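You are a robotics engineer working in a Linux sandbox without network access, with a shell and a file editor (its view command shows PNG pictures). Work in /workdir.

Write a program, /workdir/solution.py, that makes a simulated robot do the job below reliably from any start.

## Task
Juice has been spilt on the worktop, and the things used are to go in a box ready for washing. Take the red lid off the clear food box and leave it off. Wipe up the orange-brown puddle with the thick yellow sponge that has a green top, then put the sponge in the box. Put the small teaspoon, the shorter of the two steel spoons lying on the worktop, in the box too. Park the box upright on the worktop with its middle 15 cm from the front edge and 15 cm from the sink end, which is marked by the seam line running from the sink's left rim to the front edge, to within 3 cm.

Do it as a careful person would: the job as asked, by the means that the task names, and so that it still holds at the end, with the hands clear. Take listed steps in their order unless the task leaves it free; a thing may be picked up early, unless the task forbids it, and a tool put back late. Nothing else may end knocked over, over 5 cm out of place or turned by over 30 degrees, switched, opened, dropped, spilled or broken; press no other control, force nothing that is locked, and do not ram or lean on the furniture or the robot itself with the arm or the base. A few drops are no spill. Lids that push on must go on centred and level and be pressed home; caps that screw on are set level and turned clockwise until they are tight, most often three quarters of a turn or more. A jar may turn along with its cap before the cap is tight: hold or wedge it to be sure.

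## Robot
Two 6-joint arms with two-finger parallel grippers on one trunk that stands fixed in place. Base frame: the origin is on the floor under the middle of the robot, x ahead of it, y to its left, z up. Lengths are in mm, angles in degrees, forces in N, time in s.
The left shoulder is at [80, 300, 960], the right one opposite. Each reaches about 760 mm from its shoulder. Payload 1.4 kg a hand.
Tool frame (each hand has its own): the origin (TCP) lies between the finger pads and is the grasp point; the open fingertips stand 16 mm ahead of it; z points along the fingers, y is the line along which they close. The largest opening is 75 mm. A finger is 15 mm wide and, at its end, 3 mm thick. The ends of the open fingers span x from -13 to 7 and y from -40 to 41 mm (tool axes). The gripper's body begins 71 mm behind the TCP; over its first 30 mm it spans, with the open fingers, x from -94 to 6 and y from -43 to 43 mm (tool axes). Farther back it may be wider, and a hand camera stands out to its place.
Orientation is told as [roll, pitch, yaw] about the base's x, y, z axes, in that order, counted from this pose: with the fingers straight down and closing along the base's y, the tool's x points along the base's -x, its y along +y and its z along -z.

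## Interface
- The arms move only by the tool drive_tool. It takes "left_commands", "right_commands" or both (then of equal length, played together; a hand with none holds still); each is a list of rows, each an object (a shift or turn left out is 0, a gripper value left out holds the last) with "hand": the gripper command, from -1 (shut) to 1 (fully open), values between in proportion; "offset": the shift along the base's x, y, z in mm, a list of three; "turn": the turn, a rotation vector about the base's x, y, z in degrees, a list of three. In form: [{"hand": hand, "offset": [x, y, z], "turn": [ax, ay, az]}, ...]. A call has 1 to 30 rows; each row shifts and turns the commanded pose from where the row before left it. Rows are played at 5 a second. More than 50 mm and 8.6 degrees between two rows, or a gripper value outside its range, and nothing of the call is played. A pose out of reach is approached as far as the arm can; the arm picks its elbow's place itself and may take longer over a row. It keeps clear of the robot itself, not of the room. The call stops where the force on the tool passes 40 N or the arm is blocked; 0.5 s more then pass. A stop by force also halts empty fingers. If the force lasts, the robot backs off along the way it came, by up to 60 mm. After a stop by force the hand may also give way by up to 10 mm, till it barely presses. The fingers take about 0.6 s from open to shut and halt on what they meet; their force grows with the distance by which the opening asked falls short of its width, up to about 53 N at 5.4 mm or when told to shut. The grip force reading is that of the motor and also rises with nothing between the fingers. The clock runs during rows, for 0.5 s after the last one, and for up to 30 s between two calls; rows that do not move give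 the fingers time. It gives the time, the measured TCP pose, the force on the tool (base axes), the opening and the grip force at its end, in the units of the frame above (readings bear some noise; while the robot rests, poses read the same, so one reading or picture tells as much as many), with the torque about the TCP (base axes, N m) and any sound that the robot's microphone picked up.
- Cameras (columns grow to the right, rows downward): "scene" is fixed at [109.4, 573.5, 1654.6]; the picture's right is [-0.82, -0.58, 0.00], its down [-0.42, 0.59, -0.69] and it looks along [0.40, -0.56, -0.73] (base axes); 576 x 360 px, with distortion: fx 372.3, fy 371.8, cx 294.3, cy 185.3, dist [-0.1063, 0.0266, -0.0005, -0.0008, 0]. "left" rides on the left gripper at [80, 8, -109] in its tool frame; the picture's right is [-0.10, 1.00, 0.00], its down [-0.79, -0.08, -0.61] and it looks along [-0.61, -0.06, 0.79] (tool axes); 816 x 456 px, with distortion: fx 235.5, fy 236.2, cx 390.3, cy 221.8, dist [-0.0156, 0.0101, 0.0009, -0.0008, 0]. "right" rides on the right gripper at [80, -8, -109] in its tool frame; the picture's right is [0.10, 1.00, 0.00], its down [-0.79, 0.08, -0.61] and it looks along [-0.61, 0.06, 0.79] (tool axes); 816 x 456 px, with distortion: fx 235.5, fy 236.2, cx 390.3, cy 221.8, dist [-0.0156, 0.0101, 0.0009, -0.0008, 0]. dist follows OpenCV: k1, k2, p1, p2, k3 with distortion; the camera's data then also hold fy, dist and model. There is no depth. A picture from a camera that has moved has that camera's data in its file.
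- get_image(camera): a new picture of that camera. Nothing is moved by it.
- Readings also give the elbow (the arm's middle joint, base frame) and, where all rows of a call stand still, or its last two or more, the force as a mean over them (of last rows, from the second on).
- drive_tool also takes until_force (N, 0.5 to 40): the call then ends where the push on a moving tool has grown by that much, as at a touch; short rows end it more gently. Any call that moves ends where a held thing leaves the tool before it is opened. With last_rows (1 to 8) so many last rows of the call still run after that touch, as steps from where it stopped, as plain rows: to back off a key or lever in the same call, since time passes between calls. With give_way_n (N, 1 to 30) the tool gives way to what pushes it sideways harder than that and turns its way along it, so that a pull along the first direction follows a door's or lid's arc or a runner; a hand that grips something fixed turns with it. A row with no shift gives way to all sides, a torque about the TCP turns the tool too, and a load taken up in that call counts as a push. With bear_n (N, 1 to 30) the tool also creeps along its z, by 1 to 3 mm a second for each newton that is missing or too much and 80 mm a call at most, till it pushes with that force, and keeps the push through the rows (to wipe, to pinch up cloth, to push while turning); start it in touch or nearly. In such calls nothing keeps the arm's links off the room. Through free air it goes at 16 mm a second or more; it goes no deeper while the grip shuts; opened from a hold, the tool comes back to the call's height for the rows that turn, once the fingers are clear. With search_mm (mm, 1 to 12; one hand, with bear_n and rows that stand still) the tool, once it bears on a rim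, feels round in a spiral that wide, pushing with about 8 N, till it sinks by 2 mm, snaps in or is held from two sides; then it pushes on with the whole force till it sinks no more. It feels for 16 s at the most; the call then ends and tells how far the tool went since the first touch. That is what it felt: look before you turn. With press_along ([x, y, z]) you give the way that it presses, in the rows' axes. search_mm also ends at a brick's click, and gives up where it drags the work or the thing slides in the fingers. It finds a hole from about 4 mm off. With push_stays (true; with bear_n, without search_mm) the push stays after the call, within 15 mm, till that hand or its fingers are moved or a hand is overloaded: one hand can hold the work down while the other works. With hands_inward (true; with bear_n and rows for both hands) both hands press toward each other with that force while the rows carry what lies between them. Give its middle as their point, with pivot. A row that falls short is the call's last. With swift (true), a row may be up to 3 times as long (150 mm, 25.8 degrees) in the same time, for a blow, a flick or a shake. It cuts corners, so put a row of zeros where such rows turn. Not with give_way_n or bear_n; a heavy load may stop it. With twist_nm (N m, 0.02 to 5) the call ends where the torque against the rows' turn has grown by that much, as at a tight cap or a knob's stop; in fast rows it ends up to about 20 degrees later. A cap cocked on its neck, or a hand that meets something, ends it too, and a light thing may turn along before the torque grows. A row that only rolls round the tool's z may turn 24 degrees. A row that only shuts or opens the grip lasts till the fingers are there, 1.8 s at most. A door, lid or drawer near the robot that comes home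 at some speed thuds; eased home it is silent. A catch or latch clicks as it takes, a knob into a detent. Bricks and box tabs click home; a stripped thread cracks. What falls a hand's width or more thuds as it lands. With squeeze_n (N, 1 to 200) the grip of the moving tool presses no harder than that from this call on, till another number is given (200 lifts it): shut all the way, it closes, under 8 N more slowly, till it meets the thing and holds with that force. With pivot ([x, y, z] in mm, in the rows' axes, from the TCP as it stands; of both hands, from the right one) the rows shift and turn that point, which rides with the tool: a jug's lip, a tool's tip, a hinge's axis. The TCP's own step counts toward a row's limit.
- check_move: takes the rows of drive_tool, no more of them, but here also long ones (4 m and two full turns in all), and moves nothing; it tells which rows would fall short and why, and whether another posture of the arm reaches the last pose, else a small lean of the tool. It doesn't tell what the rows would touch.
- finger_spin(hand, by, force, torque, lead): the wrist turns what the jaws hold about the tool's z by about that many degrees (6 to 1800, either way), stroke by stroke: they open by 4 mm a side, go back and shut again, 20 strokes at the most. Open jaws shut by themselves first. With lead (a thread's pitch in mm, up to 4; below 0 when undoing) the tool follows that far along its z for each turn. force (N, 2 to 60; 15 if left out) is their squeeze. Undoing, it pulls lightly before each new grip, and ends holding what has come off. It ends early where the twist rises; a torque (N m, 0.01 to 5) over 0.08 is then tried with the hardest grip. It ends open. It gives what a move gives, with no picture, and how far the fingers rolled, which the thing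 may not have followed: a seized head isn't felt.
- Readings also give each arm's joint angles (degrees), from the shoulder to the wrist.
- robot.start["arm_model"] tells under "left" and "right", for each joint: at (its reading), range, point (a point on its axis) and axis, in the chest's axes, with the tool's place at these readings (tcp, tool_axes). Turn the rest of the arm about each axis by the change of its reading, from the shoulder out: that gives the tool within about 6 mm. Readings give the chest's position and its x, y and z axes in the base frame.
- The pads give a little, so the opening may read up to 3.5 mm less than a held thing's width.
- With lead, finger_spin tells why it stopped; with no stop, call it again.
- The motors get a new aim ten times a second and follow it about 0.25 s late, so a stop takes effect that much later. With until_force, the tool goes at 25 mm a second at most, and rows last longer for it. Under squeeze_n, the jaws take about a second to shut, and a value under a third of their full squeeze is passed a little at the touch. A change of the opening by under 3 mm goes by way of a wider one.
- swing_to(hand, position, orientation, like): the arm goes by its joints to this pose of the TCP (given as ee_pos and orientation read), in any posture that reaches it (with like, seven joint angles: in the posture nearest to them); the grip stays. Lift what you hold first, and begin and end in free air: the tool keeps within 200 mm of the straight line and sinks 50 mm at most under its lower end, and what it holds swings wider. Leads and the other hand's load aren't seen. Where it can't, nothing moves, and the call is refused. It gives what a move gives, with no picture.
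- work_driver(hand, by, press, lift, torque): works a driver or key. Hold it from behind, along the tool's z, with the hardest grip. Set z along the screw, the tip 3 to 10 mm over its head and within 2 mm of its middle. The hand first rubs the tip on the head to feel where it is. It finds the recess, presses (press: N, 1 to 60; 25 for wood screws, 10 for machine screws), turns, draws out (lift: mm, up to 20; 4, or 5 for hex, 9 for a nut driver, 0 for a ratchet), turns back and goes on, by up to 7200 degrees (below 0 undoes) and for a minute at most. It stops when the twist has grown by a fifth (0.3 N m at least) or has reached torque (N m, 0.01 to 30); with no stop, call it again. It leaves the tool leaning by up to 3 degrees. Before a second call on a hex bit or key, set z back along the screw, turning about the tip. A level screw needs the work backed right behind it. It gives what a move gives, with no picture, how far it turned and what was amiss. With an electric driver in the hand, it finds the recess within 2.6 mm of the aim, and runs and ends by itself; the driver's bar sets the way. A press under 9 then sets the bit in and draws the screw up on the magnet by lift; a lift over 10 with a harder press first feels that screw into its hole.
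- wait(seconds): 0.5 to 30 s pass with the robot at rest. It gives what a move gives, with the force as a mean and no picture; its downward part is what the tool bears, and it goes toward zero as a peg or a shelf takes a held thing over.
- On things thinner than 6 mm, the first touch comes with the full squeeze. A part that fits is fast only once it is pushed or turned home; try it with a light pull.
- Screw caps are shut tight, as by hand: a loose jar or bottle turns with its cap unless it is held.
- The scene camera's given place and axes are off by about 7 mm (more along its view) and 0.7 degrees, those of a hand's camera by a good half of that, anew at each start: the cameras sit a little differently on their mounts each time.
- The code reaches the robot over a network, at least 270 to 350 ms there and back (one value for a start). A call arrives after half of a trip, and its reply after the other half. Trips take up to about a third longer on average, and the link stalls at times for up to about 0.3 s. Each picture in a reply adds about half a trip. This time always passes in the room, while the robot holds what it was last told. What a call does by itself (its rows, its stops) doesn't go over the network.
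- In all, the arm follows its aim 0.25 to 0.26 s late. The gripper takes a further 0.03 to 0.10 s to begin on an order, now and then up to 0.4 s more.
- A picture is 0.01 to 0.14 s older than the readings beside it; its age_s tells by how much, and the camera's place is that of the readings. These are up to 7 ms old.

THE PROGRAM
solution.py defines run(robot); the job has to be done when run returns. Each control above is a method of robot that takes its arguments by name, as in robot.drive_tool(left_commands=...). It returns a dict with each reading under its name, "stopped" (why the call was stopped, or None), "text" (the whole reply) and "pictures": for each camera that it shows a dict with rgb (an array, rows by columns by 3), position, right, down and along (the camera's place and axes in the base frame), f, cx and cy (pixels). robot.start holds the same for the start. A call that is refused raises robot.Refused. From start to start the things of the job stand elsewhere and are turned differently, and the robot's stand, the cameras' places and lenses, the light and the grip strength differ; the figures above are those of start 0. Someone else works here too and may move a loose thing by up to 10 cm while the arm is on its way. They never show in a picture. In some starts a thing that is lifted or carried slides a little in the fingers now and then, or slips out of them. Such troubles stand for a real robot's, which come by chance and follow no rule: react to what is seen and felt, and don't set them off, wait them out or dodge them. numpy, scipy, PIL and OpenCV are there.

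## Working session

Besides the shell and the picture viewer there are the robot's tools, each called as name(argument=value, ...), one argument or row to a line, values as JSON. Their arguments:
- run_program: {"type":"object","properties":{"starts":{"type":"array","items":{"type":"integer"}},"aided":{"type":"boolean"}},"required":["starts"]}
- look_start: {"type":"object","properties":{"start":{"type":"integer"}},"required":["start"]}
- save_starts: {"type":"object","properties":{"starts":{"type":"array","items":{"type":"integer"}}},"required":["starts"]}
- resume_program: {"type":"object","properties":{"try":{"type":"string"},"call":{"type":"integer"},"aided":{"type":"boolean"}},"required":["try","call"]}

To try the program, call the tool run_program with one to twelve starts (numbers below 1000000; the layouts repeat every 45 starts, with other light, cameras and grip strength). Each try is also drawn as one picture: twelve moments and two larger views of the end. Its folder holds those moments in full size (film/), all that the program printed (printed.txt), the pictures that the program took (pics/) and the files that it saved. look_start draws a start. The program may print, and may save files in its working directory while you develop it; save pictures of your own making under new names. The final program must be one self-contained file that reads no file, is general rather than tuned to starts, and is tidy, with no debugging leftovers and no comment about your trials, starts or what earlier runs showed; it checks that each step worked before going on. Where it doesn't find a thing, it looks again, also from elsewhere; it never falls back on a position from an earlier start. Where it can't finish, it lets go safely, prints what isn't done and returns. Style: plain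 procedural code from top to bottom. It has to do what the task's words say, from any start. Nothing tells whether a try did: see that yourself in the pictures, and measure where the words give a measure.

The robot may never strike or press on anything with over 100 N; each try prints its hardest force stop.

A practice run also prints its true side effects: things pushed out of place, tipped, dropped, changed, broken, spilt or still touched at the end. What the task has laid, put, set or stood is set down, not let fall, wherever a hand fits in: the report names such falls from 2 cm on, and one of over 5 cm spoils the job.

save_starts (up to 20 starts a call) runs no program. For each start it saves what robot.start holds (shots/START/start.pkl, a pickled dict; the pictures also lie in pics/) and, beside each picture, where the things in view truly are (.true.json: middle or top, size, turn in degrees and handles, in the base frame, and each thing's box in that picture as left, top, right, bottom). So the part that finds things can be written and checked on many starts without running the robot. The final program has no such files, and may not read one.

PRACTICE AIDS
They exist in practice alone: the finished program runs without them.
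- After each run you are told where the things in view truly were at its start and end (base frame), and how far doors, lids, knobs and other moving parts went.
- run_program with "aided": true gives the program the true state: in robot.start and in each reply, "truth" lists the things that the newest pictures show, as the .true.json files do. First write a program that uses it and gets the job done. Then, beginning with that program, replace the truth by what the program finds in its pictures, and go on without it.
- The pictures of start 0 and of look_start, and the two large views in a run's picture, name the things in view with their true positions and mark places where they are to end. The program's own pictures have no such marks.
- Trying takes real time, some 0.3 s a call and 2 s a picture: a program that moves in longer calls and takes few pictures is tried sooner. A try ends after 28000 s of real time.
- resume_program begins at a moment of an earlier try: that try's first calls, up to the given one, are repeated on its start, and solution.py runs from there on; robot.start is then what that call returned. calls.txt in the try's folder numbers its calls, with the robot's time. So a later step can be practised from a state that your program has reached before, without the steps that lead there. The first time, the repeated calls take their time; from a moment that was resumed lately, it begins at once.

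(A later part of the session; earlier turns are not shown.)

```bash
cd /workdir/src; cat b_pic.py
```

```text
# ---------------------------------------------------------------- pictures

FINGERTIPS = np.array([[7, -39.2, 15], [7, 39.2, 15.0]])
LENS = np.array([80.0, 0.0, -109.0])


def morph(mask, operation, size):
    return cv2.morphologyEx(mask.astype(np.uint8), operation, cv2.getStructuringElement(cv2.MORPH_ELLIPSE, (size, size))) > 0


def patches(mask, least):
    count, labels, stats, _ = cv2.connectedComponentsWithStats(mask.astype(np.uint8))
    return [labels == i for i in 1 + np.argsort(-stats[1:, 4]) if stats[i, 4] >= least]


def union(masks, like):
    return np.any([np.zeros(like.shape, bool), *masks], axis=0)


def middle_pixel(mask):
    return np.argwhere(mask).mean(0)[::-1]


def camera(picture):
    """A camera's data with its picture's brightness and tints, counted from the room's pale surfaces."""
    rgb = cv2.GaussianBlur(picture["rgb"].astype(np.float32), (0, 0), 0.6)
    low, high = np.percentile(rgb[..., 1], [50, 90])
    rgb *= 200 / np.median(rgb[(rgb[..., 1] >= low) & (rgb[..., 1] <= high)], axis=0)
    r, g, b = cv2.split(np.log(rgb + 10))
    dark = morph((rgb.max(2) < 105) & (np.abs(r - g) < 0.22) & (np.abs(g - b + 0.1) < 0.3), cv2.MORPH_OPEN, 3)
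    arms = union([patch for patch in patches(dark, 600) if patch[[0, -1]].any() or patch[:, [0, -1]].any()], dark)
    u, _, v = np.linalg.svd(np.array([picture["right"], picture["down"], picture["along"]], float).T)
    return {"grey": rgb.mean(2), "bright": rgb.max(2), "red": r - g, "yellow": g - b,
            "hidden": morph(morph(arms, cv2.MORPH_CLOSE, 7), cv2.MORPH_DILATE, 5),
            "R": u @ v, "t": np.array(picture["position"], float), "dist": np.array(picture.get("dist", np.zeros(5)), float),
            "K": np.array([[picture["f"], 0, picture["cx"]], [0, picture.get("fy", picture["f"]), picture["cy"]], [0, 0, 1.0]])}


def undistort(cam, pixels):
    return cv2.undistortPoints(np.asarray(pixels, float).reshape(-1, 1, 2), cam["K"], cam["dist"]).reshape(-1, 2)


def rays(cam, pixels):
    flat = undistort(cam, pixels)
    d = np.c_[flat, np.ones(len(flat))] @ cam["R"].T
    return d / np.linalg.norm(d, axis=1)[:, None]


def on_plane(cam, pixel, z):
    d = rays(cam, pixel)[0]
    return cam["t"] + d * (z - cam["t"][2]) / min(d[2], -1e-3)


def project(cam, points):
    q = (np.asarray(points, float).reshape(-1, 3) - cam["t"]) @ cam["R"]
    x, y = np.clip(q[:, :2] / np.maximum(q[:, 2:], 1e-3), -2.5, 2.5).T
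    r = x * x + y * y
    k1, k2, p1, p2, k3 = cam["dist"]
    g = 1 + r * (k1 + r * (k2 + r * k3))
    flat = np.c_[x * g + 2 * p1 * x * y + p2 * (r + 2 * x * x), y * g + p1 * (r + 2 * y * y) + 2 * p2 * x * y]
    return flat * np.diag(cam["K"])[:2] + cam["K"][:2, 2]


def sample(cam, field, points):
    """The picture's values at a table of points in space; not a number where they can't be seen."""
    pixels = project(cam, points).astype(np.float32).reshape(len(points), -1, 2)
    return cv2.remap(np.where(cam["hidden"], np.nan, field).astype(np.float32), pixels, None, cv2.INTER_LINEAR, borderValue=np.nan)


def overhead(xs, ys, z=TOP):
    return np.stack(np.meshgrid(xs, ys, [z], indexing="ij"), -1)[:, :, 0]


def around(centre, reach, step, z=TOP):
    steps = np.arange(-reach, reach + 1, step)
    return overhead(centre[0] + steps, centre[1] + steps, z)


def silhouette(cam, points):
    mask = np.zeros(cam["grey"].shape, np.uint8)
    cv2.fillConvexPoly(mask, cv2.convexHull(project(cam, points).round().astype(np.int32)), 1)
    return mask > 0


def in_view(cam, shape, place):
    """Whether nearly all of a thing at this place would show in the picture."""
    return place is not None and np.isnan(sample(cam, cam["grey"], shape @ place[1].T + place[0])).mean() < 0.12


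def glitter(cam):
    """Near 1 where the picture has sharp detail, near 0 on the plain worktop."""
    grey = np.log(cam["grey"] + 30)
    slope = cv2.GaussianBlur(np.hypot(cv2.Sobel(grey, -1, 1, 0), cv2.Sobel(grey, -1, 0, 1)), (0, 0), 1.0)
    plain = np.percentile(slope[~cam["hidden"]], 30)
    return np.tanh(np.maximum(slope - 1.3 * plain, 0) / (2 * plain + 0.08))


def coloured(cam):
    return morph((np.abs(cam["yellow"]) > 0.2) | (np.abs(cam["red"]) > 0.13), cv2.MORPH_DILATE, 5)


def find_fingertips(cam, p, axes):
    """The pixels of the two open fingertips, by matching their outline."""
    grey = np.log(cam["bright"] + 15)
    shape = np.array([(-31, 35), (-21, 25), (-13, 15), (-8.7, 10), (-3.6, 3), (-2, 0.6), (0, 0), (2, 0.6), (3.3, 3),
                      (4.2, 6), (4.7, 10), (5, 15), (4.8, 25), (4.7, 35)])
    edge = np.vstack([np.linspace(a, b, 3, endpoint=False) for a, b in zip(shape, shape[1:])])
    tips = project(cam, p + FINGERTIPS @ axes.T)
    lean = 0.45 * np.arcsin((tips[1, 1] - tips[0, 1]) / np.linalg.norm(tips[1] - tips[0]))
    for k, sign in enumerate((1, -1)):
        outline = (edge * [sign, 1]) @ np.array([[np.cos(lean), np.sin(lean)], [-np.sin(lean), np.cos(lean)]])
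        tangent = np.gradient(outline, axis=0)
        normal = 1.3 * sign * np.c_[tangent[:, 1], -tangent[:, 0]] / np.linalg.norm(tangent, axis=1)[:, None]
        for span, step in ((16, 1), (1, 0.2)):
            d = np.arange(-span, span + 0.01, step)
            places = np.stack(np.meshgrid(d, d), -1).reshape(-1, 1, 2) + tips[k]
            outside, inside = (map_coordinates(grey, (places + outline + n).T[::-1], order=1) for n in (normal, -normal))
            tips[k] = places[np.minimum(outside - inside, 1.0).mean(0).argmax(), 0]
    return tips


def mount_error(cam, p, axes):
    """The shift of a hand's camera, in the tool's axes, that puts the fingertips where they are seen."""
    across = [np.eye(3) - np.outer(d, d) for d in rays(cam, find_fingertips(cam, p, axes))]
    known = np.concatenate([a @ tip for a, tip in zip(across, p + FINGERTIPS @ axes.T - cam["t"])] + [np.zeros(3)])
    return axes.T @ np.linalg.lstsq(np.vstack(across + [0.05 * np.eye(3)]), known, rcond=None)[0]


def level(cam):
    """The small turn that lays the picture's straight lines along the room's axes, and its doubt in degrees."""
    grey = cv2.createCLAHE(2.5, (8, 5)).apply(np.clip(cv2.GaussianBlur(cam["grey"], (0, 0), 0.5), 0, 255).astype(np.uint8))
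    lines = cv2.createLineSegmentDetector().detect(grey)[0]
    lines = np.zeros((0, 4)) if lines is None else lines.reshape(-1, 4)
    length = np.linalg.norm(lines[:, :2] - lines[:, 2:], axis=1)
    middle = np.clip(((lines[:, :2] + lines[:, 2:]) / 2).astype(int), 0, np.array(grey.shape[::-1]) - 1)
    keep = (length > 16) & ~morph(cam["hidden"], cv2.MORPH_DILATE, 5)[middle[:, 1], middle[:, 0]]
    if keep.sum() < 5:
        return np.eye(3), np.inf
    a, b, length = rays(cam, lines[keep, :2]), rays(cam, lines[keep, 2:]), length[keep]
    normals, middles = (v / np.linalg.norm(v, axis=1)[:, None] for v in (np.cross(a, b), a + b))
    twist, noise, index = np.eye(3), np.hypot(0.004, 0.35 / length), np.arange(len(length))
    for wide in (0.09, 0.07, 0.05, 0.035, 0.025, 0.015, 0.01, 0.005, 0.003, 0, 0):
        n = normals @ twist.T
        lever = np.sqrt(1.02 - (middles @ twist.T) ** 2)
        axis = np.abs(n / lever).argmin(1)
        error = (n / lever)[index, axis]
        slope = np.cross(n, np.eye(3)[axis]) / lever[index, axis][:, None]
        weight = (length / 30 if wide > 0.02 else 1) / ((1 + (error / np.hypot(wide, 2 * noise)) ** 2) * np.hypot(noise, wide / 3)) ** 2
        stiffness = slope.T @ (weight[:, None] * slope) + np.eye(3) / 0.05 ** 2
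        pull = slope.T @ (weight * error) + Rotation.from_matrix(twist).as_rotvec() / 0.05 ** 2
        twist = Rotation.from_rotvec(-np.linalg.solve(stiffness, pull)).as_matrix() @ twist
    return twist, np.degrees(np.linalg.eigvalsh(stiffness).min() ** -0.5)


def look(name):
    cam = camera(STATE["robot"].get_image(camera=name)["pictures"][name])
    twist, doubt = level(cam)
    if doubt < 0.3:
        STATE["twist"][name] = twist
    if name != "scene":
        p, axes = read_pose(name)
        cam["t"] = p + STATE["twist"][name] @ (cam["t"] + axes @ STATE["mount"][name] - p)
    cam["R"] = STATE["twist"][name] @ cam["R"]
    return cam


def peer(side, spot, height=210, swing=0, width=75):
    """Look at a spot of the worktop from above, so that it shows below the fingertips."""
    azimuth, views = bearing(side, spot) + swing, []
    for lower in (0, 25, 50):
        for tilt in range(15, 70, 5):
            axes, sight = hand_axes(azimuth, tilt), hand_axes(azimuth, tilt + 14)[:, 2]
            p = np.r_[spot[:2], TOP] + sight * (height - lower) / sight[2] - axes @ LENS
            views.append((np.r_[p[:2], max(p[2], CLEAR)], axes))
    views = [view for view in views if (view[0] - BASE[side]) @ heading(bearing(side, spot)) > 220]
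    if views:
        travel(side, *next((view for view in views if reachable(side, *view, 30)), views[0]), width)
    return look(side)


# ---------------------------------------------------------------- fitting shapes

def ring(length, width, radius, z):
    angle = np.radians(np.linspace(0, 90, 6) + 90 * np.arange(4)[:, None]).ravel()
    corners = np.repeat([(1, 1), (-1, 1), (-1, -1), (1, -1)], 6, axis=0) * [length / 2 - radius, width / 2 - radius]
    return np.c_[corners + radius * np.c_[np.cos(angle), np.sin(angle)], np.full(24, z)]


def rim(*size):
    """Closely spaced points round a ring, with their outward normals."""
    points = ring(*size)
    points = np.vstack([np.linspace(a, b, 1 + int(apart(a, b) / 9), endpoint=False) for a, b in zip(points, np.roll(points, -1, 0))])
    normals = np.cross(np.roll(points, -1, 0) - np.roll(points, 1, 0), UP)
    return points, normals / np.linalg.norm(normals, axis=1)[:, None]


def hull_distance(corners, points):
    hull = corners[cv2.convexHull(corners.astype(np.float32), returnPoints=False)[:, 0]]
    edge = np.roll(hull, -1, 0) - hull
    normal = np.c_[edge[:, 1], -edge[:, 0]] / np.maximum(np.linalg.norm(edge, axis=1), 1e-9)[:, None]
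    return (points @ normal.T - (hull * normal).sum(1)).max(1)


def free_outline(cam, mask):
    """The pixels on a patch's convex outline that neither a gripper nor the picture's border cuts off."""
    pixels = np.vstack([c[:, 0] for c in cv2.findContours(mask.astype(np.uint8), cv2.RETR_EXTERNAL, cv2.CHAIN_APPROX_NONE)[0]])
    flat = undistort(cam, pixels) * cam["K"][0, 0]
    hidden = morph(cam["hidden"], cv2.MORPH_DILATE, 3)
    hidden[:2] = hidden[-2:] = hidden[:, :2] = hidden[:, -2:] = True
    return pixels[(hull_distance(flat, flat) > -2) & ~hidden[pixels[:, 1], pixels[:, 0]]]


def settle(cam, shape, place, seen, give):
    """Shift and turn a convex shape till its outline runs through the seen points; gives its place and the gaps."""
    def gaps(v):
        corners = (shape @ (turn(v[3:], 1) @ place[1]).T + place[0] + v[:3] - cam["t"]) @ cam["R"]
        return hull_distance(corners[:, :2] / np.maximum(corners[:, 2:], 5), seen) * cam["K"][0, 0] + 0.7

    def misfit(v, slack):
        gap = gaps(v)
        return np.r_[gap / np.hypot(1, gap / slack) ** 0.7, 4.5 * v / give]

    v = np.zeros(6)
    for slack in (6, 1):
        v = least_squares(misfit, v, x_scale=[1, 1, 1, 0.5, 0.5, 0.5], max_nfev=25, args=(slack,)).x
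    return (place[0] + v[:3], turn(v[3:], 1) @ place[1]), gaps(v)


def fit_shape(cam, parts, shape, place, give, filled=0.6):
    """Fit a shape to the patches near its place; give is the spread allowed, in mm and degrees."""
    centre, axes = place
    near = morph(silhouette(cam, 1.35 * shape @ axes.T + centre), cv2.MORPH_DILATE, 21)
    parts = [patch for patch in parts if near[patch].mean() > 0.4]
    own = union([patch for patch in parts if patch.sum() > 0.15 * parts[0].sum()], near)
    outline = free_outline(cam, own) if own.any() else []
    drawn = silhouette(cam, shape @ axes.T + centre) & ~cam["hidden"]
    if len(outline) < 20 or not drawn.any():
        return 0.0, place
    seen = undistort(cam, outline[::1 + len(outline) // 150])
    off_centre = np.subtract(*rays(cam, [middle_pixel(own), middle_pixel(drawn)])) * np.linalg.norm(centre - cam["t"])
    fits = []
    for shift in (0, off_centre):
        place, gaps = settle(cam, shape, (centre + shift, axes), seen, give)
        drawn = silhouette(cam, shape @ place[1].T + place[0]) & ~cam["hidden"]
        fits.append((np.mean(np.abs(gaps) < 1.8) * min(1.0, (own & drawn).sum() / (filled * drawn.sum() + 1)), place))
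        if fits[0][0] > 0.92:
            break
    return max(fits, key=lambda fit: fit[0])


def placed(points, poses):
    c, s = np.cos(np.radians(poses[:, 3:])), np.sin(np.radians(poses[:, 3:]))
    x, y, z = points.T
    return np.stack([c * x - s * y, s * x + c * y, z + 0 * c], -1) + poses[:, None, :3]


def sweep(score, place, spans, steps):
    """The best-scoring upright place on ever finer grids of x, y, z and yaw."""
    poses, steps = np.array([[*place[0], yaw_of(place[1])]]), np.array(steps, float)
    for slack in (3.0, 2.0, 1.3, 1.0, 1.0):
        grid = np.stack(np.meshgrid(*[np.arange(-(span // step), span // step + 1) * step for span, step in zip(spans, steps)]), -1)
        poses = (poses[:, None] + grid.reshape(-1, 4)).reshape(-1, 4)
        scores = np.concatenate([score(part, slack) for part in np.array_split(poses, 1 + len(poses) // 5000)])
        poses = poses[np.argsort(-scores)[:12]]
        spans = steps = steps / 1.8
    return scores.max(), (poses[0, :3], turn(UP, poses[0, 3]))


def best_of(fits, least):
    score, place = max(fits, key=lambda fit: fit[0], default=(0.0, None))
    return place if score > least else None
```

```bash
cd /workdir/src; cat c_see.py
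```

```text
# ---------------------------------------------------------------- finding things

LID = np.vstack([ring(171, 98, 30, -9.5), ring(171, 98, 30, 4), ring(166, 93, 27, 8.5), ring(172, 44, 1, -18), ring(172, 44, 1, 3)])
SPONGE = np.vstack([ring(90, 60, 6, -15.5), ring(90, 60, 6, 15.5)])
BOX = np.vstack([ring(162, 90, 30, 30), ring(138, 70, 18, -30)])
SPOON_ARCH = ([-70, -55, -30, 0, 15, 25, 45, 70], [2, 2, 5, 11, 12, 11, 9, 9])


def within_reach(p):
    return min(apart(p, BASE[side]) for side in BASE) < 850


def see_marks(cam):
    """Where the seam by the sink meets the worktop's front edge."""
    xs, ys = np.arange(200.0, 600), np.arange(-560.0, 260)
    grey = np.ma.masked_invalid(sample(cam, np.log(cam["grey"] + 10), overhead(xs, ys)))
    rise = (grey[4:] - grey[:-4])[:, ys > -250]
    steps = np.ma.median(rise, axis=1).filled(0) * (rise.count(1) > 200)
    first = steps.argmax()
    if steps[first] < 0.12:
        return None
    edge = first + 2 + max(i for i in range(25) if steps[first + i:][:1].sum() >= 0.3 * steps[first] and steps[first + i] == steps[first + i:][:3].max())
    strip = grey[edge + 8:edge + 85]
    dip = np.ma.minimum(strip[:, :-8], strip[:, 8:]) - strip[:, 4:-4]
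    depth = np.ma.median(dip, axis=0).filled(0) * (dip.count(0) > 35)
    seam = depth.argmax() + 4
    sink = sample(cam, glitter(cam), overhead(xs[edge] + np.arange(90.0, 135), ys[seam] + np.arange(-70.0, 0)))
    if depth.max() < 0.015 or np.nan_to_num(sink).max(0).mean() < 0.6:
        return None
    return np.array([xs[edge], ys[seam], TOP])


def see_juice(cam, centre, reach, least):
    """The points of each patch of juice round a place, largest first."""
    grid = around(centre, reach, 1.5)
    red, yellow, bright = (sample(cam, cam[name], grid) for name in ("red", "yellow", "bright"))
    juice = (yellow > 0.19) & (red > 0.4 * yellow) & (red < 1.1 * yellow) & (bright > 135) & (grid[..., 0] > STATE["corner"][0] + 10)
    return [grid[patch] for patch in patches(juice, least / 2.25)]


def see_puddle(cam):
    """The middle of the puddle and its points, if it lies wholly in view."""
    for points in see_juice(cam, STATE["corner"] + [200, 300, 0], 290, 1500)[:1]:
        grid = around(points.mean(0), 0.55 * np.ptp(points, axis=0).max(), 3)
        if np.isnan(sample(cam, cam["grey"], grid)).mean() < 0.03:
            return points.mean(0), points
    return None


def lid_patches(cam):
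    return patches((cam["red"] > 0.22) & (cam["yellow"] < 0.42 * cam["red"]) & (cam["bright"] > 60) & ~cam["hidden"], 50)


def track_lid(cam, place, give=(60, 60, 20, 0.7, 0.7, 30)):
    return best_of([fit_shape(cam, lid_patches(cam), LID, place, give)], 0.6)


def track_lid_edge(cam, place):
    """Seen square from the side, the lid hardly shows how it is turned."""
    return track_lid(cam, place, (60, 60, 20, 0.7, 0.7, 2))


def track_tipped_lid(cam, place):
    """From beneath the box, only a strip of the lid shows."""
    return best_of([fit_shape(cam, lid_patches(cam), LID, place, (20, 20, 15, 2, 2, 4), 0.08)], 0.6)


def see_lid(cam):
    """The red lid: on the box, on the worktop, or on edge where the box lies on its side."""
    parts, fits = lid_patches(cam), []
    for patch in parts[:2]:
        for z, lean, count in ((59, 0, 4), (13, 0, 4), (50, 78, 8)):
            seed = on_plane(cam, middle_pixel(patch), TOP + z)
            if within_reach(seed) and not best_of(fits, 0.9):
                fits += [fit_shape(cam, parts, LID, (seed, turn(UP, 45 * k) @ turn([1, 0, 0], -lean)), (60, 60, 8, 2, 2, 30)) for k in range(count)]
    place = best_of(fits, 0.7)
    if not in_view(cam, LID, place):
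        return None
    if slant(place[1]) < 45:
        return place[0], turn(UP, half_turn(yaw_of(place[1])) - yaw_of(place[1])) @ place[1]
    return place


def sponge_colours(cam):
    green = (cam["red"] < -0.13) & (cam["yellow"] > -0.13) & ~cam["hidden"]
    return green, (cam["yellow"] > 0.36) & (cam["red"] < 0.36 * cam["yellow"]) & ~green & ~cam["hidden"]


def fit_sponge(cam, parts, place, give):
    """Fit the sponge's outline, and score how well its green and yellow layers match; z points to the green one."""
    score, (centre, axes) = fit_shape(cam, parts, SPONGE, place, give)
    green, yellow = sponge_colours(cam)
    fits = []
    for axes in (axes, axes * [1, -1, -1]):
        top, foam = (silhouette(cam, np.clip(SPONGE, [-45, -30, low], [45, 30, high]) @ axes.T + centre) & ~cam["hidden"]
                     for low, high in ((7, 16), (-16, 7)))
        top, foam = (top, foam & ~top) if (cam["t"] - centre) @ axes[:, 2] > 7 else (top & ~foam, foam)
        match = min((top & green).sum() / (top.sum() + 1), (foam & yellow).sum() / (foam.sum() + 1))
        fits.append((score * match ** 0.5, (centre, axes)))
    return max(fits, key=lambda fit: fit[0])


def sponge_patches(cam):
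    green, yellow = sponge_colours(cam)
    return patches(morph(green | yellow, cv2.MORPH_CLOSE, 3), 40)


def track_sponge(cam, place):
    return best_of([fit_sponge(cam, sponge_patches(cam), place, (40, 40, 10, 0.7, 0.7, 30))], 0.55)


def see_sponge(cam):
    """The yellow and green sponge: lying flat, or else on a side, on an end or leaning."""
    (green, yellow), parts, fits = sponge_colours(cam), sponge_patches(cam), []
    for patch in [patch for patch in parts if min(green[patch].mean(), yellow[patch].mean()) > 0.04][:3]:
        for z, lie, lean in ((16, np.eye(3), 0.7), (30, turn([1, 0, 0], 90), 0.7), (45, turn([0, 1, 0], 90), 0.7), (40, turn([0, 1, 0], 60), 30)):
            seed = on_plane(cam, middle_pixel(patch), TOP + z)
            if within_reach(seed) and not best_of(fits, 0.85):
                fits += [fit_sponge(cam, parts, (seed, turn(UP, yaw) @ lie), (40, 40, 8, lean, lean, 30)) for yaw in range(0, 180 if lean < 1 else 360, 45)]
    place = best_of(fits, 0.6)
    return place if in_view(cam, SPONGE, place) else None


def fit_box(cam, place, reach, swing):
    """The clear box shows as an outline inside which the worktop looks less yellow."""
    points, normals = (np.vstack(parts) for parts in zip(rim(162, 90, 30, 27), rim(138, 70, 18, -28)))
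    field = np.where(coloured(cam), np.nan, cam["yellow"])

    def score(poses, slack):
        outside, inside = (sample(cam, field, placed(points + way * slack * normals, poses)) for way in (2.2, -2.2))
        return np.nan_to_num(np.tanh((outside - inside) / 0.04)).mean(1) - ((poses[:, 2] - place[0][2]) / 70) ** 2

    return sweep(score, place, (reach, reach, 8, swing), (8, 8, 8, 6))


def track_box(cam, place):
    return best_of([fit_box(cam, place, 24, 12)], 0.16)


def see_box(cam):
    centre, axes = STATE["box"]
    return best_of([fit_box(cam, (np.r_[centre[:2], TOP + 33], axes), 120, 48)], 0.2)


def see_load(cam, box):
    """The square millimetres of the sponge's top that show in the box, and those that the teaspoon covers."""
    green = sample(cam, sponge_colours(cam)[0], overhead(np.arange(-70.0, 71), np.arange(-34.0, 35), 6) @ box[1].T + box[0]) > 0.5
    top = np.zeros(green.shape, np.uint8)
    if green.any():
        cv2.fillConvexPoly(top, cv2.convexHull(np.argwhere(green)[:, ::-1].astype(np.int32)), 1)
    return green.sum(), (morph(top, cv2.MORPH_ERODE, 7) & ~green).sum()


def fit_spoon(cam, place, reach, swing):
    """The teaspoon's x axis points to its bowl, and its middle is told on the surface that it lies on."""
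    x, angle = np.arange(-67, 22, 4.0), np.radians(np.arange(0, 360, 24))
    handle = np.c_[x, 0 * x, np.interp(x, *SPOON_ARCH)]
    oval = np.c_[20 * np.cos(angle), 11 * np.sin(angle), 0 * angle]
    beyond = np.array([[x, y, z] for x, z in ((-76, 2), (-81, 2), (76, 9), (81, 9)) for y in (-3, 0, 3)])
    detail, scale = glitter(cam), cam["K"][0, 0] / np.linalg.norm(cam["t"] - place[0])

    def score(poses, slack):
        side = np.array([0, 7 + 2 * slack, 0])
        beside = np.vstack([handle[:-1:2] + side, handle[:-1:2] - side, oval * [1.5, 2.1, 0] + [47, 0, 4]])
        field = cv2.GaussianBlur(detail, (0, 0), slack * scale)
        parts = ((0.6, handle), (0.4, oval + [47, 0, 8]), (-0.8, beside), (-0.3, beyond))
        return (sum(weight * np.nan_to_num(sample(cam, field, placed(points, poses)), nan=0.3).mean(1) for weight, points in parts)
                - ((poses[:, 2] - place[0][2]) / 40) ** 2)

    return sweep(score, place, (reach, reach, 5, swing), (5, 5, 5, 5))


def track_spoon(cam, place):
    return best_of([fit_spoon(cam, place, 15, 15)], 0.25)


def see_spoon(cam):
    """A slim glittering thing with one thick end, wholly in view and of the teaspoon's length."""
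    grid = overhead(STATE["corner"][0] + np.arange(10, 540, 1.5), STATE["corner"][1] + np.arange(15, 850, 1.5), TOP + 6)
    centre, axes = track_box(cam, STATE["box"]) or STATE["box"]
    field = sample(cam, glitter(cam) * ~morph(silhouette(cam, BOX @ axes.T + centre), cv2.MORPH_DILATE, 9), grid)
    unseen = morph(np.isnan(field), cv2.MORPH_DILATE, 5)
    fits = []
    for limit in (0.45, 0.7):
        for patch in patches(morph(field > limit, cv2.MORPH_CLOSE, 5), 350):
            points = grid[patch]
            along, across = np.linalg.svd(points - points.mean(0), full_matrices=False)[2][:2] @ (points - points.mean(0)).T
            along *= np.sign(-along.max() - along.min())
            tip, tail, share = points[along.argmax()], points[along.argmin()], (along - along.min()) / np.ptp(along)
            length = np.ptp(along) * (1 - 6 / max(np.linalg.norm(np.subtract(*project(cam, [tip, tail]))), 7))
            thick, thin = (np.sum(np.abs(share - part) < 0.1) * 2.25 / (0.2 * np.ptp(along)) for part in (0.83, 0.17))
            if 115 < length < 162 and np.ptp(across) < 70 and 22 < thick < 60 and thin < 0.72 * thick and not (patch & unseen).any():
                fits.append(fit_spoon(cam, ((tip + tail) / 2 - 6 * UP, turn(UP, np.degrees(np.arctan2(*(tip - tail)[1::-1])))), 15, 15))
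    return best_of(fits, 0.3)


def see_room_for_lid(cam):
    """The clearest place for the lid and the hand that lays it, well to the left of the work."""
    corner, step = STATE["corner"], 5.0
    grid = overhead(corner[0] + np.arange(-100, 400, step), corner[1] + np.arange(400, 1150, step))
    taken = ~(sample(cam, np.maximum(glitter(cam), coloured(cam)), grid) < 0.6) & (grid[..., 0] > corner[0] + 12)
    room = step * cv2.distanceTransform((~morph(taken, cv2.MORPH_OPEN, 2)).astype(np.uint8), cv2.DIST_L2, 3)
    needed = np.vstack([rim(171, 98, 30, 0)[0], rim(110, 40, 10, 0)[0], [[-70, -65, 0]]])
    poses = np.array([[corner[0] + x, corner[1] + y, TOP + 13, 0] for x in range(115, 220, 10) for y in range(700, 1000, 5)])
    cells = ((placed(needed, poses) - grid[0, 0])[..., :2] / step).T
    scores = np.minimum(map_coordinates(room, cells, order=1).min(0), 22) - 0.01 * (poses[:, 1] - corner[1] - 700)
    places = [(p[:3], turn(UP, p[3])) for p in poses]
    return best_of([fit for fit in zip(scores, places) if reachable("left", *holding(fit[1], LID_LAY, (-40, -25, 0)))], 12)


def find(name, side, see, spot, width=75):
    """Look for a thing at a spot, then from elsewhere and all round it, also by the other cameras."""
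    views = [((0, 0), 210, 0), ((0, 0), 260, -25), ((0, 0), 260, 25), ((-110, 0), 210, 0), ((90, 0), 210, 0),
             ((0, 120), 210, 0), ((0, -120), 210, 0), ((-100, 120), 240, 0), ((-100, -120), 240, 0)]
    for number, (shift, height, swing) in enumerate(views):
        found = see(peer(side, spot[:2] + shift, height, swing, width))
        if found is not None:
            return found
        if number == 1 and name in ("lid", "sponge", "teaspoon"):
            hints = [see(look(other)) for other in ("scene", *BASE) if other != side]
            spot = next((hint[0] for hint in hints if hint), spot)
    raise RuntimeError("the " + name + " was not found")
```

```bash
cd /workdir/src; sed -n 1,280p d_job.py
```

```text
# ---------------------------------------------------------------- handling things

def close_in(side, place, track, hold, offsets, width):
    """Bring the open hand to a hold by stages, looking at each; gives the thing's place, or None if it has gone."""
    for number, offset in enumerate(offsets):
        p, axes = holding(place, hold, offset)
        if not (move(side, p, axes, 20, 2, width) if number else travel(side, p, axes, width)):
            return None
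        seen = track(look(side), place)
        if seen is None or apart(seen[0], place[0]) > (18 if number else 45):
            return None
        place = seen
    return place


def take_hold(side, place, hold, squeeze=200, width=0):
    if move(side, *holding(place, hold), 10, 2):
        STATE["held"][side] = pose(side)[0][2]
        grip(side, width, squeeze)
    return side in STATE["held"]


def release(side, width):
    grip(side, width)
    STATE["held"].pop(side, None)


def back_off(side, shift):
    p, axes = pose(side)
    move(side, p + shift, axes, 18)


def way_between(start, goal):
    """Places on the way from one upright place to another, all at the first one's height."""
    shift, swing = (goal[0] - start[0]) * [1, 1, 0], yaw_of(goal[1]) - yaw_of(start[1])
    return [(start[0] + share * shift, turn(UP, share * swing) @ start[1]) for share in (0.25, 0.5, 0.75, 1)]


def lens_clear(p, axes):
    """Whether the camera under a hand at this pose keeps off the box and the lid."""
    lens = p + axes @ LENS
    for (centre, own), top in ((STATE["box"], TOP + 60), (STATE["lid"], TOP + 25)):
        gap = np.maximum(np.abs((lens - centre) @ own)[:2] - [84, 47], 0)
        if np.hypot(*gap) < 30 and lens[2] - 30 < top:
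            return False
    return True


def fingertip(side, p, most):
    """The hold that sets the shut fingers' tip on a point, from a hand tilted as little as the reach allows."""
    for tilt in range(45, most + 1, 5):
        axes = hand_axes(bearing(side, p), tilt, 90 if side == "right" else -90)
        if reachable(side, p - 15 * axes[:, 2], axes):
            break
    return p - 15 * axes[:, 2], axes


def drag(side, place, track, spot, most, shift, swing):
    """Press a fingertip lightly on a spot of a thing, and shift and turn the thing with it."""
    p, axes = fingertip(side, place[0] + place[1] @ spot, most)
    hold = place[1].T @ (p - place[0]), place[1].T @ axes
    out = place[1].T @ heading(bearing(side, p))
    place = close_in(side, place, track, hold, (place[1].T @ UP * 70 - 40 * out, place[1].T @ UP * 22), 0)
    if place:
        tip, axes = place[0] + place[1] @ spot, holding(place, hold)[1]
        stroke = [(tip + shift * s, turn(UP, swing * s) @ axes) for s in np.linspace(0, 1, 5)]
        stroke = [(p - 15 * axes[:, 2], axes) for p, axes in stroke]
        if trace(side, stroke[:1], 10, -2 * UP):
            trace(side, stroke[1:], 10, -2 * UP)
        trace(side, [(pose(side)[0] + 30 * UP, pose(side)[1])])


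# ---------------------------------------------------------------- the lid

LID_PINCH = {edge: (np.array([-28.0, edge * 51, 0]), hand_axes(-edge * 37, 84, -90 * edge)) for edge in (1, -1)}
LID_SQUEEZE = {"left": (np.array([0, 63, 0.0]), hand_axes(-40, 75, -90)), "right": (np.array([0, -62, 6.0]), hand_axes(90, 50))}
LID_CARRY = (np.array([-40, -49, 2.0]), hand_axes(37, 80, 90))
LID_LAY = (np.array([-40, -49, 18.0]), hand_axes(37, 70, 90))
ROLL = 76


def upright(place):
    return place[0], turn(UP, yaw_of(place[1]))


def roll_wrist(lid):
    """Bring the left hand over the lid with its camera underneath, halfway between the two sideways holds."""
    travel("left", lid[0] + lid[1] @ [-63, -20, 125], hand_axes(yaw_of(lid[1]) + 30, 55))


def pinch_lid(lid, hold, squeeze=200, sway=0.7):
    """Pinch a long edge of the lid with the left hand; gives the lid's place if that worked."""
    edge, give = np.sign(hold[0][1]), (60, 60, 20, sway, sway, 30)
    p, axes = holding(upright(lid), hold, (-35, edge * 70, 60))
    if pose("left")[1][2, 1] * axes[2, 1] < -0.5:
        roll_wrist(upright(lid))
    if not travel("left", p, turn(np.cross(UP, axes[:, 2]), 19) @ axes, 54):
        return None
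    lid = track_lid(look("left"), lid, give)
    for away, rise in ((40, 8), (22, 0)):
        if lid is None or not move("left", *holding(upright(lid), hold, (-away / 2, edge * away, rise)), 30, 2):
            return None
        seen = track_lid(look("left"), lid, give)
        lid = seen if seen and apart(seen[0], lid[0]) < 22 else None
    if lid and take_hold("left", upright(lid), hold, squeeze) and 12 < opening("left") < 24:
        return upright(lid)
    return None


def leave_lid(lid, edge):
    release("left", 50)
    back_off("left", lid[1] @ [-18, edge * 32, 4])


def rolled(lid, angle):
    """The lid's place when the box is tipped to its left over its bottom edge, which slides back half the way."""
    axes = lid[1] @ turn([1, 0, 0], -angle)
    return lid[0] + (lid[1] - axes) @ [0, 36, -59] * [0.5, 0.5, 1], axes


def peel_lid(lid):
    """With the box tipped over, hold it down with the right hand while the left one pulls the lid's upper edge off."""
    tipped, yaw = rolled(lid, ROLL), yaw_of(lid[1])
    away, axes = heading(yaw + 90), hand_axes(yaw + 95, 48, 90)
    hold = np.array([0, -40, -38]) - 15 * tipped[1].T @ axes[:, 2], tipped[1].T @ axes
    offsets = [tipped[1].T @ (rise * UP - back * away) for back, rise in ((50, 70), (5, 35), (0, 14))]
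    tipped = close_in("right", tipped, track_tipped_lid, hold, offsets, 0)
    STATE["sounds"].clear()
    if tipped:
        pressing, (p, hand) = solve("right", holding(tipped, hold)[0], axes), pose("left")
        sag = np.linalg.norm(forward("right", loaded("right", pressing, -16 * UP))[0] - forward("right", pressing)[0])
        start, pulling = joints("left"), solve("left", p, turn(heading(yaw), -8) @ hand)
        if push("right", pressing, -16 * min(1.0, 113 / sag) * UP):
            for force in (4, 7, 9, 11, 13, 15):
                if not push("left", pulling, force * away) or "pop" in STATE["sounds"]:
                    break
        push("left", start, 0 * UP)
        push("right", pressing, 3 * UP)
    back_off("right", 60 * UP - 60 * away)
    rest("right")


def pop_lid(lid):
    """Snap the lid loose and leave it lying on the upright box; gives its place if that worked."""
    lid = pinch_lid(lid, LID_PINCH[-1])
    if lid is None:
        return None
    STATE["sounds"].clear()
    if trace("left", [holding(rolled(lid, angle), LID_PINCH[-1]) for angle in (10, 20, 30, 40, 50, 60, 68, ROLL)]):
        peel_lid(lid)
    trace("left", [holding(rolled(lid, angle), LID_PINCH[-1]) for angle in (68, 60, 50, 40, 30, 20, 9)], 12)
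    leave_lid(lid, -1)
    return lid if "pop" in STATE["sounds"] and "snap" not in STATE["sounds"] else None


def shift_lid(lid):
    """A pinch would catch the box's lip, so lift the loose lid between both hands and lay it askew on the rim."""
    roll_wrist(lid)
    poses = {}
    for side, sign, width, track in (("left", 1, 0, track_lid), ("right", -1, 36, track_lid_edge)):
        lid = close_in(side, upright(lid), track, LID_SQUEEZE[side], ((0, sign * 50, 50), (0, sign * 25, 5)), width)
        if lid is None:
            return None
        move(side, *holding(upright(lid), LID_SQUEEZE[side], (0, sign * 6, 0)), 15, 2)
        poses[side] = holding(upright(lid), LID_SQUEEZE[side])
    along, across = upright(lid)[1].T[:2]
    inward = {"left": -across, "right": across}
    for force, shifts in ((5, [2 * UP]), (5, [15 * UP, 32 * UP, 32 * UP - 55 * along, 10 * UP - 55 * along]), (0, [10 * UP - 55 * along])):
        steer({side: aims(side, [(p + shift, axes) for shift in shifts], force * inward[side]) for side, (p, axes) in poses.items()}, 8)
    for side in BASE:
        back_off(side, 5 * UP - 30 * inward[side])
    back_off("right", 50 * UP - 40 * across)
    return lid[0] - 55 * along + 3 * UP, upright(lid)[1]


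def lay_lid_aside(lid, room):
    """Carry the lid that lies askew to the free place; gives False if the box turns out to hang on it."""
    lid = pinch_lid(lid, LID_CARRY, 8, 6)
    if lid is None:
        return True
    p, axes = pose("left")
    move("left", p + 45 * UP, axes, 10)
    grip("left", 0)
    cam = look("left")
    if fit_box(cam, (lid[0] + 16 * UP, lid[1]), 8, 6)[0] > 0.05 + fit_box(cam, STATE["box"], 24, 12)[0]:
        trace("left", [(p, axes)], 10)
        leave_lid(lid, -1)
        return False
    end, hand = holding(room, LID_LAY)
    way = [(p + [15, 150, 45], axes), (np.r_[end[:2], TOP + 105], turn(np.cross(UP, hand[:, 2]), -8) @ hand)]
    if trace("left", way, 30) and opening("left") > 8:
        for z in (TOP + 85, TOP + 60):
            move("left", np.r_[end[:2], z], hand, 12)
        grip("left", 0, 3)
        release("left", 26)
        trace("left", [(end, hand), holding(room, LID_LAY, (-30, -25, 0))], 8)
    return True


def slide_shut_box(lid, goal):
    lid = pinch_lid(lid, LID_PINCH[1])
    if lid:
        trace("left", [holding(place, LID_PINCH[1]) for place in way_between(lid, goal)])
        leave_lid(goal, 1)
        return np.r_[goal[0][:2], lid[0][2]], goal[1]
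    return None


def take_lid_off(puddle):
    corner = STATE["corner"]
    room = find("room for the lid", "left", see_room_for_lid, corner + [105, 770, 0])
    bench = np.array([max(492, corner[0] + 107), puddle[1][:, 1].max() + 102, TOP + 59]), turn(UP, -32)
    spot, loose = bench[0] + [60, 0, 0], False
    for attempt in range(9):
        if "left" in STATE["held"]:
            release("left", 50)
        rest("right")
        lid = find("lid", "left", see_lid, spot)
        spot = lid[0]
        if lid[0][2] < TOP + 36 and slant(lid[1]) < 30:
            STATE["lid"] = lid
            return
        if loose and apart(lid[0], STATE["box"][0]) > 32:
            loose = lay_lid_aside(lid, room)
            spot = pose("left")[0] + [60, 60, 0]
            continue
        if not loose and (apart(lid[0], bench[0]) > 30 or abs(yaw_of(lid[1]) + 31) > 8):
            lid, spot = slide_shut_box(upright(lid), bench), bench[0]
        if lid and not loose:
            lid = pop_lid(upright(lid))
            loose = lid is not None
        if lid:
            STATE["box"] = lid[0] - 29 * UP, upright(lid)[1]
            lid = shift_lid(upright(lid))
        if lid:
            rest("right")
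            loose = lay_lid_aside(lid, room)
            spot = pose("left")[0] + [60, 60, 0]
    raise RuntimeError("the lid did not come off")


# ---------------------------------------------------------------- the box

def find_box(side, width=75):
    centre, axes = find("box", side, see_box, STATE["box"][0], width)
    STATE["box"] = centre, turn(UP, half_turn(yaw_of(axes)))
    return STATE["box"]


def slide_box(side, box, goal):
    """Pinch the middle of a long wall and slide the box, barely lifted, to a new place."""
    for tilt in (28, 33, 38, 43):
        hold = np.array([0, 41 if side == "left" else -41, 28.0]), hand_axes(0, tilt)
        if all(reachable(side, *holding(place, hold, (0, 0, 30))) for place in (box, goal)):
            break
    box = close_in(side, box, track_box, hold, ((-35, 0, 80), (-8, 0, 38)), 40)
    if box and take_hold(side, box, hold, 15) and opening(side) > 2.5:
        way = way_between(box, goal)
        if trace(side, [holding(place, hold, (0, 0, 2)) for place in way]):
            trace(side, [holding(way[-1], hold, (0, 0, -1))], 8)
        STATE["box"] = pose(side)[0] - pose(side)[1] @ hold[1].T @ hold[0], way[-1][1]
    release(side, 30)
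    back_off(side, 45 * UP)


def put_box(side, goal, within):
    for attempt in range(5):
        box = find_box(side)
        if apart(box[0], goal[0]) < within and abs(yaw_of(box[1]) - yaw_of(goal[1])) < 12:
            return box
        slide_box(side, box, goal)
    raise RuntimeError("the box could not be moved")


def loading_place(y):
    """A place for the box by the front edge, turned so that both hands can reach along it."""
    centre = np.array([max(STATE["corner"][0] + 105, 440), y, TOP + 30])
    return centre, turn(UP, 0.7 * bearing("right", centre) + 0.3 * bearing("left", centre))
```

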